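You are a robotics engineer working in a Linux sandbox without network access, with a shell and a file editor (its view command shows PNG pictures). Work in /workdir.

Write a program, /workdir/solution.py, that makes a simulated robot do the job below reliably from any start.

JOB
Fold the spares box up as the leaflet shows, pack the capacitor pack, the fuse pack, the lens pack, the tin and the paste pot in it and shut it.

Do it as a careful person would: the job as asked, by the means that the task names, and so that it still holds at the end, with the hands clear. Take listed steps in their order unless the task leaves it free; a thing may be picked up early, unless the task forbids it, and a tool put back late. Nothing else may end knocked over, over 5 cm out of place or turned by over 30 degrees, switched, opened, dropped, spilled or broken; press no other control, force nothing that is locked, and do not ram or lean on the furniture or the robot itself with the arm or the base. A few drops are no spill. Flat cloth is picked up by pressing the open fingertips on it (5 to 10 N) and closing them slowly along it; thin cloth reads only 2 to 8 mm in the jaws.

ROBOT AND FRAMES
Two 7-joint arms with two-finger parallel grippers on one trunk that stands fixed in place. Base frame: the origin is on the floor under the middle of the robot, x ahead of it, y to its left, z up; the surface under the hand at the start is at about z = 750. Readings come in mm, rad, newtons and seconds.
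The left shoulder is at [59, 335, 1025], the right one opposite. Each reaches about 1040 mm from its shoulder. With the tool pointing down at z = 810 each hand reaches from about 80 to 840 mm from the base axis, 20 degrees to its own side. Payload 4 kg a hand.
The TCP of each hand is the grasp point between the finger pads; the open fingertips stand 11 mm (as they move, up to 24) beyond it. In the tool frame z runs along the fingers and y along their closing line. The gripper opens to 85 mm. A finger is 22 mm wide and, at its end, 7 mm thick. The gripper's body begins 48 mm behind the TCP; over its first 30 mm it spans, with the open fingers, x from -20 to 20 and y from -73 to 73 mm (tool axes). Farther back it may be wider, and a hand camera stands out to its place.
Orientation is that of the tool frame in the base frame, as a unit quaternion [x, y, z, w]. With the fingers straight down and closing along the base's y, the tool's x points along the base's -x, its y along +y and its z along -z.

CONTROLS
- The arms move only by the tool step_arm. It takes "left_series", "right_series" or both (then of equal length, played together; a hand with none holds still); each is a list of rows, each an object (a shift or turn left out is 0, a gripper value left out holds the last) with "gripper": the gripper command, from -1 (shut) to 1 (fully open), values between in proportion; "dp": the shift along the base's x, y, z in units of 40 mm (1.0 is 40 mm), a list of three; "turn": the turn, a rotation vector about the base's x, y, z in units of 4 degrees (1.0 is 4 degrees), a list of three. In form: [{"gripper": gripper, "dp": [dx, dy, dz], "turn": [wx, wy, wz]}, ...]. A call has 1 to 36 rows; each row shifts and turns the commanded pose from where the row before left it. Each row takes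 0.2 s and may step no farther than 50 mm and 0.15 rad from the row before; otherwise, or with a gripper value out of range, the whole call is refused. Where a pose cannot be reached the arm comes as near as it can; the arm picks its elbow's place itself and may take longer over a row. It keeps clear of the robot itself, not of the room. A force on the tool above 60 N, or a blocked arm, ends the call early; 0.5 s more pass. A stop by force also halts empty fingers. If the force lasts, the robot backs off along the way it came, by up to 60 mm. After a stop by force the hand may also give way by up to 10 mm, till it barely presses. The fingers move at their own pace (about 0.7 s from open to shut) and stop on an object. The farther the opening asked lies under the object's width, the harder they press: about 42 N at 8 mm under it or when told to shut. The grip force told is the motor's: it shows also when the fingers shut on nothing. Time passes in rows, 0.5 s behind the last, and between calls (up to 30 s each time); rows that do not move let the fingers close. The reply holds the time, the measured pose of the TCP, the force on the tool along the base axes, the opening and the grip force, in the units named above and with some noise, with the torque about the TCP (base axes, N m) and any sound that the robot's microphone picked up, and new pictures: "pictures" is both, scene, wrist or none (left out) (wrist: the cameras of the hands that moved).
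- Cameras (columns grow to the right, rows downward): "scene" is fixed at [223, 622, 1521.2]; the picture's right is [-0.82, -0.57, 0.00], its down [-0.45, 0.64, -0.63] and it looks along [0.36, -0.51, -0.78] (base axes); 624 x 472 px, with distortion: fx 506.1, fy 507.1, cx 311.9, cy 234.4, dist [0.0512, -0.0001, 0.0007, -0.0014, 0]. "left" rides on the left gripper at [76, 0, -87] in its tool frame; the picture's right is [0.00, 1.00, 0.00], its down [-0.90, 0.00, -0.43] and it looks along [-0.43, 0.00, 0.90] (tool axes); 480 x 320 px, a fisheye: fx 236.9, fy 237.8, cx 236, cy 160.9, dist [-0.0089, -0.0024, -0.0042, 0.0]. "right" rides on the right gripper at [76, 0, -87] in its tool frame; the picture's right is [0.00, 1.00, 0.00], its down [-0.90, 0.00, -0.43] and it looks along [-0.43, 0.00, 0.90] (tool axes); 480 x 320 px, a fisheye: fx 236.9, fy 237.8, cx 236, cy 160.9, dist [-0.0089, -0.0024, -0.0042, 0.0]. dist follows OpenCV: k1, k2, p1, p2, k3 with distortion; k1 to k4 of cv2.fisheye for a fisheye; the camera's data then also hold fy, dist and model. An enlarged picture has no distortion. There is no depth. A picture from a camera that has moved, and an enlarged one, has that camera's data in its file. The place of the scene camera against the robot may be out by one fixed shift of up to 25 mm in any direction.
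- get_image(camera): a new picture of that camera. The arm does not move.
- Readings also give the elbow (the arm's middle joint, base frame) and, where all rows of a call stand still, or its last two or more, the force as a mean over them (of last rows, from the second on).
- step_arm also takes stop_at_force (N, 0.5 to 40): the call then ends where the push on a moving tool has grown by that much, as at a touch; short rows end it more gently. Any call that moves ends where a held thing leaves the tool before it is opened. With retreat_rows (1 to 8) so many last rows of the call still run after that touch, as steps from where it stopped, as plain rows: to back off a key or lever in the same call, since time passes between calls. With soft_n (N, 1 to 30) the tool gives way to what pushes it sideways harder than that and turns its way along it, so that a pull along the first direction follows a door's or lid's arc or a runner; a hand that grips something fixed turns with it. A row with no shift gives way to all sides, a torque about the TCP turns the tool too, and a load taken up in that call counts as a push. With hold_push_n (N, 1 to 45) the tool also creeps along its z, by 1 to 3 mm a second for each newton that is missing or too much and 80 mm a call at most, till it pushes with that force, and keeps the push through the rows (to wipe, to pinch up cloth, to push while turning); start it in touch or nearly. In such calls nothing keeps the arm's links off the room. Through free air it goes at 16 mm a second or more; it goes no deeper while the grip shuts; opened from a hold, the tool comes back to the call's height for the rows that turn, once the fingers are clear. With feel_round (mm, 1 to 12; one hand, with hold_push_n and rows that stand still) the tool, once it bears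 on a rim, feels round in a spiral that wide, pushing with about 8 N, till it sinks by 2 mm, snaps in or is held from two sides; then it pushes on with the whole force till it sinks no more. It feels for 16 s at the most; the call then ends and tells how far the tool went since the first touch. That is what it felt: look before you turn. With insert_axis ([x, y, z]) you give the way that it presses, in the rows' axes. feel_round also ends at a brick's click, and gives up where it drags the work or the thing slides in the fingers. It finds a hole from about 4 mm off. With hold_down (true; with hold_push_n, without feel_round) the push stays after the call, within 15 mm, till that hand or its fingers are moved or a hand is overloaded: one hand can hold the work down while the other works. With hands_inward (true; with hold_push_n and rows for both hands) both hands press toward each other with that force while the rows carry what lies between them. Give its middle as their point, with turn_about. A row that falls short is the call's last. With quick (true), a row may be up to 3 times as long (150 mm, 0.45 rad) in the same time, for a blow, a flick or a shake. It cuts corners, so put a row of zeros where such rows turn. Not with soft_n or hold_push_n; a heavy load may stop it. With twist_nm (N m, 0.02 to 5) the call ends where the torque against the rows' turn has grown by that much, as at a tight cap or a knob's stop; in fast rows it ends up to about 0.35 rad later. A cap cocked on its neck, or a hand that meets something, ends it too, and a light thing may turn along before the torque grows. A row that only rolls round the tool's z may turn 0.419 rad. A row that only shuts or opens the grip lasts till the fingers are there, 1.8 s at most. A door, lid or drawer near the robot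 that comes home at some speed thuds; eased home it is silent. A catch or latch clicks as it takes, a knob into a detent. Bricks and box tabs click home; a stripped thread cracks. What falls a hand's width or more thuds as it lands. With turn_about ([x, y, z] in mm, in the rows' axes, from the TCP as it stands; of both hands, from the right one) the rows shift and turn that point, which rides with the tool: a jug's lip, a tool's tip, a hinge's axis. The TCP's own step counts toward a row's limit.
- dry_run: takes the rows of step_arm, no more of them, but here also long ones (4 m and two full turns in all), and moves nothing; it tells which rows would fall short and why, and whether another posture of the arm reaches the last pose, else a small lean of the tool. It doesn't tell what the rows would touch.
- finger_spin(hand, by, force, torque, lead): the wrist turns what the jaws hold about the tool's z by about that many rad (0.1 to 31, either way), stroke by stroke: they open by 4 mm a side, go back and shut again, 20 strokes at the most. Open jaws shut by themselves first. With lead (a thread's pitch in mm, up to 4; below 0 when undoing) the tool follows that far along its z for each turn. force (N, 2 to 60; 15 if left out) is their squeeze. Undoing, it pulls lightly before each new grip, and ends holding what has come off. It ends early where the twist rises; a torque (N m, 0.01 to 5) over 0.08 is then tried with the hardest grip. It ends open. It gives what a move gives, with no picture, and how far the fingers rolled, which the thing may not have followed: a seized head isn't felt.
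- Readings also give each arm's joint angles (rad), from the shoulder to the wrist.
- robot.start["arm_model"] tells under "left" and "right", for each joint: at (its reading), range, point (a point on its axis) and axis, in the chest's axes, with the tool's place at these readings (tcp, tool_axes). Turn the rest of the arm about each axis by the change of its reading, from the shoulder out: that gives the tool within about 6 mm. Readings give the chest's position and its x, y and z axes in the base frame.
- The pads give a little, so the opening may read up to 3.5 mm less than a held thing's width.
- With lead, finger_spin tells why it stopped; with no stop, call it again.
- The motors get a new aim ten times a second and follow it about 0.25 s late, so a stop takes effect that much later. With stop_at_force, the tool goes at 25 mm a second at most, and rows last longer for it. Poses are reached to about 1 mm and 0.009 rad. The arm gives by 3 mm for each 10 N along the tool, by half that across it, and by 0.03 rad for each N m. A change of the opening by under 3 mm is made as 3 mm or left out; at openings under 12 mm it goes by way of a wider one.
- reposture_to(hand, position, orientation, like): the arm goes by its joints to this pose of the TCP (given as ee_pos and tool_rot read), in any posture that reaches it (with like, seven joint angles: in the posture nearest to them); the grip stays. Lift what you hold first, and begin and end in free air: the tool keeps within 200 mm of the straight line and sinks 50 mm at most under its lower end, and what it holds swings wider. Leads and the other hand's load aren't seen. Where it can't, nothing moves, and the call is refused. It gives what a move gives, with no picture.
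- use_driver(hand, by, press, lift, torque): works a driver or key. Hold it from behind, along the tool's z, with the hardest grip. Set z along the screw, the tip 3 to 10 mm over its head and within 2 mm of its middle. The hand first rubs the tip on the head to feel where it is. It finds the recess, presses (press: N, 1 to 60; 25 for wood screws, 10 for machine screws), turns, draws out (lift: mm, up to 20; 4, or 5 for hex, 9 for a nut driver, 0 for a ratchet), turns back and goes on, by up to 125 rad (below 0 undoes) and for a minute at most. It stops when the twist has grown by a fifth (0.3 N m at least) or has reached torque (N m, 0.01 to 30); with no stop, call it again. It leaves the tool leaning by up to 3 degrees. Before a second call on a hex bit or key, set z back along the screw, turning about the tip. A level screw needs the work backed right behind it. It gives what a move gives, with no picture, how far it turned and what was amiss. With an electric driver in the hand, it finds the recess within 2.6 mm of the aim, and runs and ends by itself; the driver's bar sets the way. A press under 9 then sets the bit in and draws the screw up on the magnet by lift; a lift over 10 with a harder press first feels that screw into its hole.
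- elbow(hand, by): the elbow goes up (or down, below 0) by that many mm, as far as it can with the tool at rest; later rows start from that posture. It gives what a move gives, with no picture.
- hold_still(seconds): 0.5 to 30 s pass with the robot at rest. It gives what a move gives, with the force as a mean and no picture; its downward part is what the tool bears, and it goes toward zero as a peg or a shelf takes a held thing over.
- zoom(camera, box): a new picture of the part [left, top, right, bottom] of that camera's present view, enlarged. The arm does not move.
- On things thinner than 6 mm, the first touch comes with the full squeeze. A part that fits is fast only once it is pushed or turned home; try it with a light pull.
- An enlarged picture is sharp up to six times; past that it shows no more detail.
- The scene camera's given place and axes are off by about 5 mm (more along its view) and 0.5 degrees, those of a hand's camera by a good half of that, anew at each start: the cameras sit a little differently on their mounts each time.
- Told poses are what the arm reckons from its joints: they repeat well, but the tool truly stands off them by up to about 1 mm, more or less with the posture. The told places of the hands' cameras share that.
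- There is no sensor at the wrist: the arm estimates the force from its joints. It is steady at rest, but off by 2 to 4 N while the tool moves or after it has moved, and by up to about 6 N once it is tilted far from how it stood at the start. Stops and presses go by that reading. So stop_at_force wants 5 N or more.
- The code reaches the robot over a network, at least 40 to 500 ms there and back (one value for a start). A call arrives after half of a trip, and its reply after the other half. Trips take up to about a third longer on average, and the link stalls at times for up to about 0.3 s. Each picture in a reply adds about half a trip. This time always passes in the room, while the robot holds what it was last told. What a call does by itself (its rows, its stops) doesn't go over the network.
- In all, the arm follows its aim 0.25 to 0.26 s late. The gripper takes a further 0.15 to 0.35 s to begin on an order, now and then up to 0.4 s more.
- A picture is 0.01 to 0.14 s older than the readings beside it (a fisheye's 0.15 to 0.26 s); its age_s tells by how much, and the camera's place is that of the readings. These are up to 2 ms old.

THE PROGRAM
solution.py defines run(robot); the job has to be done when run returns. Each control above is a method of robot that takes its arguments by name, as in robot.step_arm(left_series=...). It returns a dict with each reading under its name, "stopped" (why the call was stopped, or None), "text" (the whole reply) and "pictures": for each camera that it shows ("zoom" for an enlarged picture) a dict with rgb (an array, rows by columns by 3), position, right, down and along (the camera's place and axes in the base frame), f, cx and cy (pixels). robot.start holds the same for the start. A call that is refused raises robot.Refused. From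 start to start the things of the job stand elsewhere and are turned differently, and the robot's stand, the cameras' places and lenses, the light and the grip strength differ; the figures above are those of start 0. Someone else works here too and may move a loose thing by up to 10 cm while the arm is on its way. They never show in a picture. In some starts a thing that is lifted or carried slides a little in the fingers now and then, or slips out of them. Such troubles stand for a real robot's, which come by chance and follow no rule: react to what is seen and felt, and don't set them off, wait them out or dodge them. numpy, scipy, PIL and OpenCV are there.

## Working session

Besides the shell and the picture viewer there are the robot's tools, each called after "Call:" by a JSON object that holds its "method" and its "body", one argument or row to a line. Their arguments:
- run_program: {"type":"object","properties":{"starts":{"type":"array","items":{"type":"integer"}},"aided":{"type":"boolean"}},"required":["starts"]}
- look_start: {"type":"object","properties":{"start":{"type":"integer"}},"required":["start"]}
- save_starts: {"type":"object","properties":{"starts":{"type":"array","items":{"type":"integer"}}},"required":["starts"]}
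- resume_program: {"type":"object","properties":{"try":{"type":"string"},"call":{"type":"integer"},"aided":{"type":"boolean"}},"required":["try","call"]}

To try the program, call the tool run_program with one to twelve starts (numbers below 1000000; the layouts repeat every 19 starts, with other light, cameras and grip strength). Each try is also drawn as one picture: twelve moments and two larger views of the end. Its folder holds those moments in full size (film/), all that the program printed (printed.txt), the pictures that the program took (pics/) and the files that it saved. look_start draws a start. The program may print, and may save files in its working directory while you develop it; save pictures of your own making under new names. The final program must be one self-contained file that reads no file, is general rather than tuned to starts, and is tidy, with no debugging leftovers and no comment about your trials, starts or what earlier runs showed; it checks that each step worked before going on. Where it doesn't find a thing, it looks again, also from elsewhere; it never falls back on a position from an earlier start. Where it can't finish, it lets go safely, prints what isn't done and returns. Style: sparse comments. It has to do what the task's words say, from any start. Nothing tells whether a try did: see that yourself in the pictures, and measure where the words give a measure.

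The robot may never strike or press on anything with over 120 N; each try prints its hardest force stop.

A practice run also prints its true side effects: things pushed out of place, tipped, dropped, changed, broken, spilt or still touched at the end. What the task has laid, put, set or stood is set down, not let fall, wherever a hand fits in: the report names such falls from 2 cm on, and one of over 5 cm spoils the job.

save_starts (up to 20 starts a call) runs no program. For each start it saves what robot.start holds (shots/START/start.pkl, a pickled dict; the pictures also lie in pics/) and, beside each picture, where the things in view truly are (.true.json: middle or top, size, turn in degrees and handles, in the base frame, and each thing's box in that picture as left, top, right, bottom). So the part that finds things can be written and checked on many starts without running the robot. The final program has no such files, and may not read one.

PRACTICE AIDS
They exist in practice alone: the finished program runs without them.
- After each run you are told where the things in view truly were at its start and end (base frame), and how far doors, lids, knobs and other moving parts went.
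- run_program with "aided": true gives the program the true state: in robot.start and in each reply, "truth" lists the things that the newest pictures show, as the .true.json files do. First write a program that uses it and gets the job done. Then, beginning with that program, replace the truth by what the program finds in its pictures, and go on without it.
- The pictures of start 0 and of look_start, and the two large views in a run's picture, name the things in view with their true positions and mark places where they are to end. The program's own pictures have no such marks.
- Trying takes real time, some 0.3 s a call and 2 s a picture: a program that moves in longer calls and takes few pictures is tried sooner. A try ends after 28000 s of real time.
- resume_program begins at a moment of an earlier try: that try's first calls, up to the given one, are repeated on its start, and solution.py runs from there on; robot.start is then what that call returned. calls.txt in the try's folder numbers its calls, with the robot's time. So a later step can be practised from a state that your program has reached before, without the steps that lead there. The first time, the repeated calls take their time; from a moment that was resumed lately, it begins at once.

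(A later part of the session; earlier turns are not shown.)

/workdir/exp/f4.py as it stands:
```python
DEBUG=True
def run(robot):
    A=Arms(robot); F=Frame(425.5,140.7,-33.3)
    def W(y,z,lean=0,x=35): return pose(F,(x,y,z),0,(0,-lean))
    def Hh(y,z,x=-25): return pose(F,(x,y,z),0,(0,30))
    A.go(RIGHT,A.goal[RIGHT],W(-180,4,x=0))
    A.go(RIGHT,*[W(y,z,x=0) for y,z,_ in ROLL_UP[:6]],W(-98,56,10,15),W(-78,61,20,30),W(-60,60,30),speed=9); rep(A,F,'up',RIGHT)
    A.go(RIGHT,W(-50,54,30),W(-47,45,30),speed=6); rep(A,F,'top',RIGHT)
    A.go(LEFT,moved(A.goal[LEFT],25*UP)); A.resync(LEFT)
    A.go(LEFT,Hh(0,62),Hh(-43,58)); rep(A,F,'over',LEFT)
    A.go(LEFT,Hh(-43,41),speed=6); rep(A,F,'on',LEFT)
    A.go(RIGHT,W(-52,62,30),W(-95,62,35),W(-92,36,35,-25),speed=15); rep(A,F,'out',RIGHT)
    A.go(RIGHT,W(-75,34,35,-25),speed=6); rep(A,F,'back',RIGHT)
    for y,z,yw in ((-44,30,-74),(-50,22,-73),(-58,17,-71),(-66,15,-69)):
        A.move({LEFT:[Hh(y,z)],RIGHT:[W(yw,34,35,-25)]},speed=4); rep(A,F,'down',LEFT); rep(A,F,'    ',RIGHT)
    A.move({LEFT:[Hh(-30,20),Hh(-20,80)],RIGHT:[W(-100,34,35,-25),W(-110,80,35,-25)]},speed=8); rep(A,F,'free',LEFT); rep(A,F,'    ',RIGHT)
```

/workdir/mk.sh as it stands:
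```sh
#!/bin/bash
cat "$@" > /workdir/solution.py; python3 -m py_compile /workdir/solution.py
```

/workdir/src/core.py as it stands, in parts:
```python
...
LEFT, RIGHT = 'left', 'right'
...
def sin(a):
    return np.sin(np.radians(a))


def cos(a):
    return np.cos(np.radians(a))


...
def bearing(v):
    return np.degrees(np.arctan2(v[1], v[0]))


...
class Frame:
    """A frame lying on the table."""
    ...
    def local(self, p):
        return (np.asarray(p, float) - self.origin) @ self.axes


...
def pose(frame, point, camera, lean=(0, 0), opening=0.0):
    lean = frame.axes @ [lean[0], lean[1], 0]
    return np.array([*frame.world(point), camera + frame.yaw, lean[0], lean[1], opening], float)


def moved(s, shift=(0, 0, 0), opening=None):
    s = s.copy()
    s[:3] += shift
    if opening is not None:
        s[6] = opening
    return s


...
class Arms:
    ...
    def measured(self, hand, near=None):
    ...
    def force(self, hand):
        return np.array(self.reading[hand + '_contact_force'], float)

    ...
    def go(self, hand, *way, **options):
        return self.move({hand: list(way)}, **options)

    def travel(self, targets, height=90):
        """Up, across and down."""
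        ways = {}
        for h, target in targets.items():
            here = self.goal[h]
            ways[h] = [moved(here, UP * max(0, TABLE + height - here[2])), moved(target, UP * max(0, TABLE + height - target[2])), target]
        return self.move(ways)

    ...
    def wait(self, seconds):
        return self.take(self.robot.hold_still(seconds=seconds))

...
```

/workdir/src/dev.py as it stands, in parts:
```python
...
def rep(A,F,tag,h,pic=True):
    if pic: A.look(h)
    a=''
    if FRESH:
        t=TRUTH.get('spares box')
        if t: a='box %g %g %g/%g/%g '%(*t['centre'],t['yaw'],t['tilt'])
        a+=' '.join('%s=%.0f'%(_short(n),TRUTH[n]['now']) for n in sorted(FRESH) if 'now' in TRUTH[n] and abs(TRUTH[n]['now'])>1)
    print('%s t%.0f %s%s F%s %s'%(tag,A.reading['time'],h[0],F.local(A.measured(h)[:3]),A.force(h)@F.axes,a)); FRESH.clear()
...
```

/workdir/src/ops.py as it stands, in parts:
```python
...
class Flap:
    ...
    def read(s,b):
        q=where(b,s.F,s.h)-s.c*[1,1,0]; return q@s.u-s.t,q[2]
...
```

Call:
{"method": "resume_program", "body": {
  "try": "021_start9",
  "call": 48,
  "aided": true
}}

```text
start 9: the program ran to its end; ended at 126 s after 29 calls; force stops 0; side effects: none; picture: runs/022_start9/film.png
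truly, at the start (base frame, mm): spares box middle [425.0, 140.0, 752.0], turned -33.0 degrees; capacitor pack middle [446.0, -188.0, 767.0], turned -65.0 degrees; spares box inside top [426.0, 142.0, 753.0], turned -33.0 degrees; fuse pack middle [281.0, -240.0, 764.0], turned -58.0 degrees; lens pack middle [386.0, -255.0, 765.0], turned -67.0 degrees; tin middle [354.0, -196.0, 764.0], turned -56.0 degrees; paste pot middle [314.0, -301.0, 766.0], turned -56.0 degrees; spares box front wall middle [373.0, 62.0, 752.0], turned to -0.0 degrees (shut 90.0, open 0.0); spares box wall top middle [358.0, 40.0, 752.0], turned to -0.0 degrees (shut 90.0, open 0.0); spares box inner wall middle [344.0, 19.0, 752.0], turned to 0.0 degrees (shut 90.0, open 0.0); spares box right front ear middle [475.0, -9.0, 752.0], turned to -0.0 degrees (shut 90.0, open 0.0); spares box left front ear middle [268.0, 128.0, 752.0], turned to 0.0 degrees (shut 90.0, open 0.0); spares box right side middle [528.0, 72.0, 752.0], turned to -0.0 degrees (shut 90.0, open 0.0); spares box left side middle [321.0, 209.0, 752.0], turned to 0.0 degrees (shut 90.0, open 0.0); spares box back wall middle [477.0, 219.0, 752.0], turned to -0.0 degrees (shut 90.0, open 0.0); black parts tray middle [371.0, -227.0, 755.0], turned -62.0 degrees
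truly, at the end (base frame, mm): spares box middle [425.0, 141.0, 752.0], turned -33.0 degrees; capacitor pack middle [446.0, -188.0, 767.0], turned -65.0 degrees; spares box inside top [426.0, 142.0, 753.0], turned -33.0 degrees; fuse pack middle [281.0, -240.0, 764.0], turned -58.0 degrees; lens pack middle [386.0, -255.0, 765.0], turned -67.0 degrees; tin middle [354.0, -196.0, 764.0], turned -56.0 degrees; paste pot middle [314.0, -301.0, 766.0], turned -56.0 degrees; spares box inner wall middle [350.0, 26.0, 774.0], turned to 44.6 degrees (shut 90.0, open 0.0); spares box wall top middle [359.0, 41.0, 757.0], turned to -0.2 degrees (shut 90.0, open 0.0); spares box left front ear middle [316.0, 122.0, 781.0], turned to 75.0 degrees (shut 90.0, open 0.0); spares box front wall middle [374.0, 62.0, 754.0], turned to 6.0 degrees (shut 90.0, open 0.0); spares box left side middle [336.0, 200.0, 773.0], turned to 74.2 degrees (shut 90.0, open 0.0); spares box right front ear middle [455.0, 35.0, 782.0], turned to 81.3 degrees (shut 90.0, open 0.0); spares box back wall middle [477.0, 219.0, 752.0], turned to 0.1 degrees (shut 90.0, open 0.0); spares box left back ear middle [387.0, 278.0, 773.0], turned to -1.3 degrees (shut 90.0, open 0.0); spares box right side middle [517.0, 80.0, 773.0], turned to 69.8 degrees (shut 90.0, open 0.0)
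truly, parts that move: spares box front wall turns from 90 (shut) to 0 (open) degrees: -0 at the start, -0.1 to 6 on the way, 6 at the end; spares box wall top turns from 90 (shut) to 0 (open) degrees: -0 at the start, -0.2 to 12.6 on the way, -0.2 at the end; spares box inner wall turns from 90 (shut) to 0 (open) degrees: 0 at the start, 0 to 52.1 on the way, 44.6 at the end; spares box right front ear turns from 90 (shut) to 0 (open) degrees: -0 at the start, -0 to 157.3 on the way, 81.3 at the end; spares box left front ear turns from 90 (shut) to 0 (open) degrees: 0 at the start, -1.5 to 146 on the way, 75 at the end; spares box right side turns from 90 (shut) to 0 (open) degrees: -0 at the start, -0 to 132.4 on the way, 69.8 at the end; spares box left side turns from 90 (shut) to 0 (open) degrees: 0 at the start, 0 to 135 on the way, 74.2 at the end; spares box back wall turns from 90 (shut) to 0 (open) degrees: -0 at the start, -0 to 0.2 on the way, 0.1 at the end
up t104 r[ 35.4 -59.3  59.5] F[-1.2  0.2 -0.5] box 425 141 752/-33/0 Fwall=6 Iwall=45 LBear=-1 LFear=75 Lside=74 RFear=81 Rside=70
top t105 r[ 33.9 -46.4  44.1] F[1.6 1.4 0.3] box 425 141 752/-33/0 Fwall=6 Iwall=45 LBear=-1 LFear=75 Lside=74 RFear=81 Rside=70
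over t110 l[-24.6 -42.1  57.9] F[2.2 1.9 1.1] box 425 141 752/-33/0 Fwall=6 Iwall=45 LBear=-1 LFear=75 Lside=74 RFear=81 Rside=70
on t112 l[-24.3 -42.4  40.5] F[1.2 2.7 3.2] box 425 141 752/-33/0 Fwall=6 Iwall=45 LBear=-1 LFear=75 Lside=74 RFear=81 Rside=70
out t115 r[-24.7 -91.   35.9] F[-0.9 -0.7  1.2] box 425 141 752/-33/0 Fwall=6 Iwall=45 LBear=-1 LFear=75 Lside=74 RFear=81 Rside=70
back t116 r[-25.3 -74.7  33.4] F[-1.1  0.2  0.5] box 425 141 752/-33/0 Fwall=6 Iwall=45 LBear=-1 LFear=75 Lside=74 RFear=81 Rside=70
down t117 l[-24.6 -43.1  29.9] F[2.1 1.2 1.9] box 425 141 752/-33/0 Fwall=6 Iwall=45 LBear=-1 LFear=75 Lside=74 RFear=81 Rside=70
     t117 r[-25.4 -72.7  33.5] F[-0.6  0.6 -0.6] box 425 141 752/-33/0 Fwall=6 Iwall=45 LBear=-1 LFear=75 Lside=74 RFear=81 Rside=70
down t119 l[-24.4 -49.9  22.1] F[0.6 1.7 2.2] box 425 141 752/-33/0 Fwall=6 Iwall=45 LBear=-1 LFear=75 Lside=74 RFear=81 Rside=70
     t119 r[-24.9 -71.9  33.4] F[-0.6  0.2 -0.6] box 425 141 752/-33/0 Fwall=6 Iwall=45 LBear=-1 LFear=75 Lside=74 RFear=81 Rside=70
down t120 l[-24.8 -57.8  16.4] F[2.6 1.1 1.6] box 425 141 752/-33/0 Fwall=6 Iwall=45 LBear=-1 LFear=75 Lside=74 RFear=81 Rside=70
     t120 r[-24.9 -69.5  33.6] F[-0.2  0.3  0. ] box 425 141 752/-33/0 Fwall=6 Iwall=45 LBear=-1 LFear=75 Lside=74 RFear=81 Rside=70
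down t122 l[-24.5 -62.2  15.6] F[1.4 7.4 1.2] box 425 141 752/-33/0 Fwall=6 Iwall=45 LBear=-1 LFear=75 Lside=74 RFear=81 Rside=70
     t122 r[-25.  -70.4  33.3] F[ 0.3 -4.7 -0.6] box 425 141 752/-33/0 Fwall=6 Iwall=45 LBear=-1 LFear=75 Lside=74 RFear=81 Rside=70
free t126 l[-24.3 -19.4  80. ] F[-0.6 -0.   1.7] box 425 141 752/-33/0 Fwall=6 Iwall=45 LBear=-1 LFear=75 Lside=74 RFear=81 Rside=70
     t126 r[ -25.4 -108.9   80.3] F[-1.1  1.3  0. ] box 425 141 752/-33/0 Fwall=6 Iwall=45 LBear=-1 LFear=75 Lside=74 RFear=81 Rside=70
```

```bash
cd /workdir; python3 - <<'E'
s=open('exp/f4.py').read()
a=s.index("    A.go(RIGHT,*[W(y,z,x=0)"); b=s.index("    A.go(LEFT,moved(")
s=s[:a]+'''    P=lambda u,z,*a,**k: W(-71.5-u-7,z,*a,**k)
    A.go(RIGHT,*[P(u,z,x=0) for u,z in ((93,1),(84,6),(74,15),(62,19),(48,20))],speed=8); rep(A,F,'up',RIGHT)
    A.go(RIGHT,*[P(u,z,x=0) for u,z in ((41,26),(35,33),(27,39))],speed=8); rep(A,F,'up',RIGHT)
    A.go(RIGHT,P(18,45,8,10),P(9,50,16,20),P(1,57,24,30),P(-12,58,30),speed=8); rep(A,F,'up',RIGHT)
    A.go(RIGHT,W(-51,53,30),W(-48,44,30),speed=6); rep(A,F,'top',RIGHT)
    if A.force(RIGHT)[2]<4: return
'''+s[b:]
open('exp/f4.py','w').write(s)
E
./mk.sh src/core.py src/dev.py src/fold.py exp/f4.py
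```

```text
(no output)
```

Call:
{"method": "resume_program", "body": {
  "try": "021_start9",
  "call": 48,
  "aided": true
}}

```text
start 9: the program ran to its end; ended at 108 s after 9 calls; force stops 0; side effects: spares is still touched; picture: runs/023_start9/film.png
truly, at the start (base frame, mm): spares box middle [425.0, 140.0, 752.0], turned -33.0 degrees; capacitor pack middle [446.0, -188.0, 767.0], turned -65.0 degrees; spares box inside top [426.0, 142.0, 753.0], turned -33.0 degrees; fuse pack middle [281.0, -240.0, 764.0], turned -58.0 degrees; lens pack middle [386.0, -255.0, 765.0], turned -67.0 degrees; tin middle [354.0, -196.0, 764.0], turned -56.0 degrees; paste pot middle [314.0, -301.0, 766.0], turned -56.0 degrees; spares box front wall middle [373.0, 62.0, 752.0], turned to -0.0 degrees (shut 90.0, open 0.0); spares box wall top middle [358.0, 40.0, 752.0], turned to -0.0 degrees (shut 90.0, open 0.0); spares box inner wall middle [344.0, 19.0, 752.0], turned to 0.0 degrees (shut 90.0, open 0.0); spares box right front ear middle [475.0, -9.0, 752.0], turned to -0.0 degrees (shut 90.0, open 0.0); spares box left front ear middle [268.0, 128.0, 752.0], turned to 0.0 degrees (shut 90.0, open 0.0); spares box right side middle [528.0, 72.0, 752.0], turned to -0.0 degrees (shut 90.0, open 0.0); spares box left side middle [321.0, 209.0, 752.0], turned to 0.0 degrees (shut 90.0, open 0.0); spares box back wall middle [477.0, 219.0, 752.0], turned to -0.0 degrees (shut 90.0, open 0.0); black parts tray middle [371.0, -227.0, 755.0], turned -62.0 degrees
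truly, at the end (base frame, mm): spares box middle [426.0, 141.0, 752.0], turned -33.0 degrees; spares box inside top [426.0, 142.0, 753.0], turned -33.0 degrees; fuse pack middle [281.0, -240.0, 764.0], turned -58.0 degrees; lens pack middle [386.0, -255.0, 765.0], turned -67.0 degrees; tin middle [354.0, -196.0, 764.0], turned -56.0 degrees; paste pot middle [314.0, -301.0, 766.0], turned -56.0 degrees; spares box right front ear middle [455.0, 35.0, 782.0], turned to 81.3 degrees (shut 90.0, open 0.0); spares box front wall middle [374.0, 62.0, 753.0], turned to 2.7 degrees (shut 90.0, open 0.0); spares box back wall middle [477.0, 219.0, 752.0], turned to 0.2 degrees (shut 90.0, open 0.0); spares box left side middle [336.0, 200.0, 773.0], turned to 74.2 degrees (shut 90.0, open 0.0); spares box wall top middle [359.0, 41.0, 754.0], turned to 0.0 degrees (shut 90.0, open 0.0); spares box inner wall middle [351.0, 28.0, 773.0], turned to 55.8 degrees (shut 90.0, open 0.0); spares box left back ear middle [387.0, 279.0, 773.0], turned to -1.3 degrees (shut 90.0, open 0.0); spares box right side middle [517.0, 81.0, 773.0], turned to 69.8 degrees (shut 90.0, open 0.0); spares box left front ear middle [316.0, 122.0, 781.0], turned to 75.0 degrees (shut 90.0, open 0.0); spares box right back ear middle [568.0, 159.0, 773.0], turned to -0.1 degrees (shut 90.0, open 0.0)
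truly, parts that move: spares box front wall turns from 90 (shut) to 0 (open) degrees: -0 at the start, -0 to 13.2 on the way, 2.7 at the end; spares box wall top turns from 90 (shut) to 0 (open) degrees: -0 at the start, -0 to 11.4 on the way, 0 at the end; spares box inner wall turns from 90 (shut) to 0 (open) degrees: 0 at the start, 0 to 108.2 on the way, 55.8 at the end; spares box right front ear turns from 90 (shut) to 0 (open) degrees: -0 at the start, -0 to 81.3 on the way, 81.3 at the end; spares box left front ear turns from 90 (shut) to 0 (open) degrees: 0 at the start, 0 to 75 on the way, 75 at the end; spares box right side turns from 90 (shut) to 0 (open) degrees: -0 at the start, -0 to 69.8 on the way, 69.8 at the end; spares box left side turns from 90 (shut) to 0 (open) degrees: 0 at the start, 0 to 74.2 on the way, 74.2 at the end; spares box back wall turns from 90 (shut) to 0 (open) degrees: -0 at the start, -0 to 0.2 on the way, 0.2 at the end
up t102 r[  -0.8 -128.5   20.5] F[-0.8 -5.   2.1] box 425 141 752/-33/0 Fwall=4 Iwall=93 LBear=-1 LFear=75 Lside=74 RFear=81 Rside=70 Wtop=11
up t104 r[  -0.8 -106.8   39.1] F[-1.8 -3.6  1.2] box 426 141 752/-33/0 Fwall=13 Iwall=108 LBear=-1 LFear=75 Lside=74 RFear=81 Rside=70 Wtop=10
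up t106 r[ 33.9 -66.2  57.5] F[ 0.2  0.7 -0.3] box 426 141 752/-33/0 Fwall=3 Iwall=56 LBear=-1 LFear=75 Lside=74 RFear=81 Rside=70
top t108 r[ 33.8 -47.6  43.2] F[-0.6  0.5  0.2] box 426 141 752/-33/0 Fwall=3 Iwall=56 LBear=-1 LFear=75 Lside=74 RFear=81 Rside=70
```

```bash
cd /workdir
cat > exp/f5.py <<'E'
DEBUG=True
def jaws(F,a,b,x=0):
    a,b=np.array(a,float),np.array(b,float); d=b-a; c=(a+b)/2
    return pose(F,(x,*c),0,(0,-bearing(d)),np.linalg.norm(d))
def run(robot):
    A=Arms(robot); F=Frame(425.0,140.2,-33.5)
    def W(y,z,x=0): return pose(F,(x,y,z),0)
    X=-96.2-11
    A.travel({RIGHT:W(-154,10,X-6)},65)
    free=A.force(RIGHT)
    A.go(RIGHT,W(-154,4,X-6),W(-154,-2.5,X-6),speed=5); floor=F.local(A.measured(RIGHT)[:3])[2]-0.5
    A.go(RIGHT,W(-154,floor,X-4),W(-154,floor,X+5),speed=3.5); rep(A,F,'feel',RIGHT,0); e=F.local(A.measured(RIGHT)[:3])[0]
    arc=lambda a: W(-71.5-3-79.5*cos(a),floor+79.5*sin(a),e+8)
    A.go(RIGHT,*[arc(a) for a in (0,0,5,10,15,20,25,30)],speed=4); rep(A,F,'30',RIGHT)
    A.go(RIGHT,*[arc(a) for a in range(40,81,10)],speed=10); rep(A,F,'80',RIGHT)
    A.go(RIGHT,moved(arc(80),F.axes@[-20,0,0]),speed=10); rep(A,F,'off',RIGHT)
    A.go(RIGHT,W(-165,80,X-12),W(-165,55),W(-140,55),W(-110,62),W(-82,65),speed=25); rep(A,F,'up',RIGHT)
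    A.go(RIGHT,W(-62,66),W(-52,64),speed=6); rep(A,F,'c2',RIGHT)
    A.go(RIGHT,W(-44,57),W(-40,46),speed=6); rep(A,F,'flat',RIGHT)
    A.go(RIGHT,W(-40,34),speed=6); rep(A,F,'c3',RIGHT)
    A.go(RIGHT,W(-44,26),speed=6); rep(A,F,'c3b',RIGHT)
    A.wait(2)
    A.go(RIGHT,W(-36,45),W(-36,70),W(-50,100),speed=15); rep(A,F,'rest',RIGHT)
E
./mk.sh src/core.py src/dev.py src/fold.py exp/f5.py
```

```text
(no output)
```

Call:
{"method": "resume_program", "body": {
  "try": "021_start9",
  "call": 41,
  "aided": true
}}

```text
start 9: the program ran to its end; ended at 115 s after 22 calls; force stops 0; side effects: spares is still touched; picture: runs/024_start9/film.png
truly, at the start (base frame, mm): spares box middle [425.0, 140.0, 752.0], turned -33.0 degrees; capacitor pack middle [446.0, -188.0, 767.0], turned -65.0 degrees; spares box inside top [426.0, 142.0, 753.0], turned -33.0 degrees; fuse pack middle [281.0, -240.0, 764.0], turned -58.0 degrees; lens pack middle [386.0, -255.0, 765.0], turned -67.0 degrees; tin middle [354.0, -196.0, 764.0], turned -56.0 degrees; paste pot middle [314.0, -301.0, 766.0], turned -56.0 degrees; spares box front wall middle [373.0, 62.0, 752.0], turned to -0.0 degrees (shut 90.0, open 0.0); spares box wall top middle [358.0, 40.0, 752.0], turned to -0.0 degrees (shut 90.0, open 0.0); spares box inner wall middle [344.0, 19.0, 752.0], turned to 0.0 degrees (shut 90.0, open 0.0); spares box right front ear middle [475.0, -9.0, 752.0], turned to -0.0 degrees (shut 90.0, open 0.0); spares box left front ear middle [268.0, 128.0, 752.0], turned to 0.0 degrees (shut 90.0, open 0.0); spares box right side middle [528.0, 72.0, 752.0], turned to -0.0 degrees (shut 90.0, open 0.0); spares box left side middle [321.0, 209.0, 752.0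], turned to 0.0 degrees (shut 90.0, open 0.0); spares box back wall middle [477.0, 219.0, 752.0], turned to -0.0 degrees (shut 90.0, open 0.0); black parts tray middle [371.0, -227.0, 755.0], turned -62.0 degrees
truly, at the end (base frame, mm): spares box middle [427.0, 140.0, 752.0], turned -33.0 degrees; capacitor pack middle [446.0, -188.0, 767.0], turned -65.0 degrees; spares box inside top [428.0, 141.0, 753.0], turned -33.0 degrees; fuse pack middle [281.0, -240.0, 764.0], turned -58.0 degrees; lens pack middle [386.0, -255.0, 765.0], turned -67.0 degrees; tin middle [354.0, -196.0, 764.0], turned -56.0 degrees; paste pot middle [314.0, -301.0, 766.0], turned -56.0 degrees; spares box back wall middle [478.0, 219.0, 752.0], turned to 0.2 degrees (shut 90.0, open 0.0); spares box left side middle [336.0, 199.0, 773.0], turned to 72.7 degrees (shut 90.0, open 0.0); spares box left back ear middle [386.0, 278.0, 773.0], turned to -1.3 degrees (shut 90.0, open 0.0); spares box left front ear middle [317.0, 121.0, 781.0], turned to 75.0 degrees (shut 90.0, open 0.0); spares box wall top middle [366.0, 45.0, 778.0], turned to 0.5 degrees (shut 90.0, open 0.0); spares box inner wall middle [354.0, 28.0, 792.0], turned to 0.8 degrees (shut 90.0, open 0.0); spares box front wall middle [378.0, 64.0, 764.0], turned to 32.4 degrees (shut 90.0, open 0.0); spares box right front ear middle [457.0, 34.0, 782.0], turned to 81.3 degrees (shut 90.0, open 0.0); spares box right side middle [519.0, 81.0, 773.0], turned to 69.8 degrees (shut 90.0, open 0.0)
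truly, parts that move: spares box front wall turns from 90 (shut) to 0 (open) degrees: -0 at the start, -0 to 71.6 on the way, 32.4 at the end; spares box wall top turns from 90 (shut) to 0 (open) degrees: -0 at the start, -0 to 5.9 on the way, 0.5 at the end; spares box inner wall turns from 90 (shut) to 0 (open) degrees: 0 at the start, 0 to 4.7 on the way, 0.8 at the end; spares box right front ear turns from 90 (shut) to 0 (open) degrees: -0 at the start, -0 to 157.3 on the way, 81.3 at the end; spares box left front ear turns from 90 (shut) to 0 (open) degrees: 0 at the start, -1.5 to 146 on the way, 75 at the end; spares box right side turns from 90 (shut) to 0 (open) degrees: -0 at the start, -0 to 132.4 on the way, 69.8 at the end; spares box left side turns from 90 (shut) to 0 (open) degrees: 0 at the start, 0 to 135 on the way, 72.7 at the end; spares box back wall turns from 90 (shut) to 0 (open) degrees: -0 at the start, -0 to 0.2 on the way, 0.2 at the end
feel t92 r[-108.4 -154.4    0.1] F[-8.8  0.6 -0.3] 
30 t96 r[-105.5 -146.1   37.2] F[-7.9 -1.8 -2.1] box 426 140 752/-33/0 Fwall=24 Iwall=4 LBear=-1 LFear=75 Lside=74 RFear=81 Rside=70 Wtop=5
80 t99 r[-105.9  -91.    78.5] F[-7.5 -4.7  4.4] box 427 140 752/-33/0 Fwall=72 Iwall=5 LBear=-1 LFear=83 Lside=73 RFear=82 Rside=70 Wtop=6
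off t100 r[-120.7  -89.1   77.7] F[-1.4 -1.   1.5] box 427 140 752/-33/0 Fwall=32 LBear=-1 LFear=75 Lside=73 RFear=81 Rside=70
up t104 r[  0.2 -83.1  65.2] F[-1.5 -0.1  0.9] box 427 140 752/-33/0 Fwall=32 LBear=-1 LFear=75 Lside=73 RFear=81 Rside=70
c2 t106 r[  0.5 -52.1  64.1] F[0.2 0.7 0.3] box 427 140 752/-33/0 Fwall=32 LBear=-1 LFear=75 Lside=73 RFear=81 Rside=70
flat t107 r[  0.3 -40.7  46.6] F[-2.1  0.4  0.8] box 427 140 752/-33/0 Fwall=32 LBear=-1 LFear=75 Lside=73 RFear=81 Rside=70
c3 t108 r[  0.7 -40.2  33.7] F[-1.6  0.1  0.7] box 427 140 752/-33/0 Fwall=32 LBear=-1 LFear=75 Lside=73 RFear=81 Rside=70
c3b t109 r[  0.8 -44.5  26.1] F[-1.8  0.   2. ] box 427 140 752/-33/0 Fwall=32 LBear=-1 LFear=75 Lside=73 RFear=81 Rside=70
rest t114 r[ -0.  -50.4 100.4] F[-0.9 -1.3  0.8] box 427 140 752/-33/0 Fwall=32 LBear=-1 LFear=75 Lside=73 RFear=81 Rside=70
```

```bash
cd /workdir; ls; ls exp src tmp runs | head -120
```

```text
__pycache__
exp
mk.sh
pics
runs
shots
solution.py
src
start0
tmp
exp:
e1.py
e2.py
e3.py
e4.py
e5.py
e6.py
e7.py
e8.py
f1.py
f2.py
f3.py
f4.py
f5.py

runs:
002_start0
003_start3
004_start2
005_start16
006_start16
007_start16
008_start16
009_start16
010_start16
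011_start16
012_start1
013_start13
014_start13
015_start13
016_start9
017_start9
019_start28
019_start47
019_start9
020_start28
020_start47
020_start9
021_start9
022_start9
023_start9
024_start9

src:
core.py
dev.py
fold.py
lib0.py
lib1.py
ops.py

tmp:
a.png
b.png
geo.py
log.txt
m0.png
m12.png
m18.png
m6.png
mont.py
rect.py
sheet.py
top.py
```

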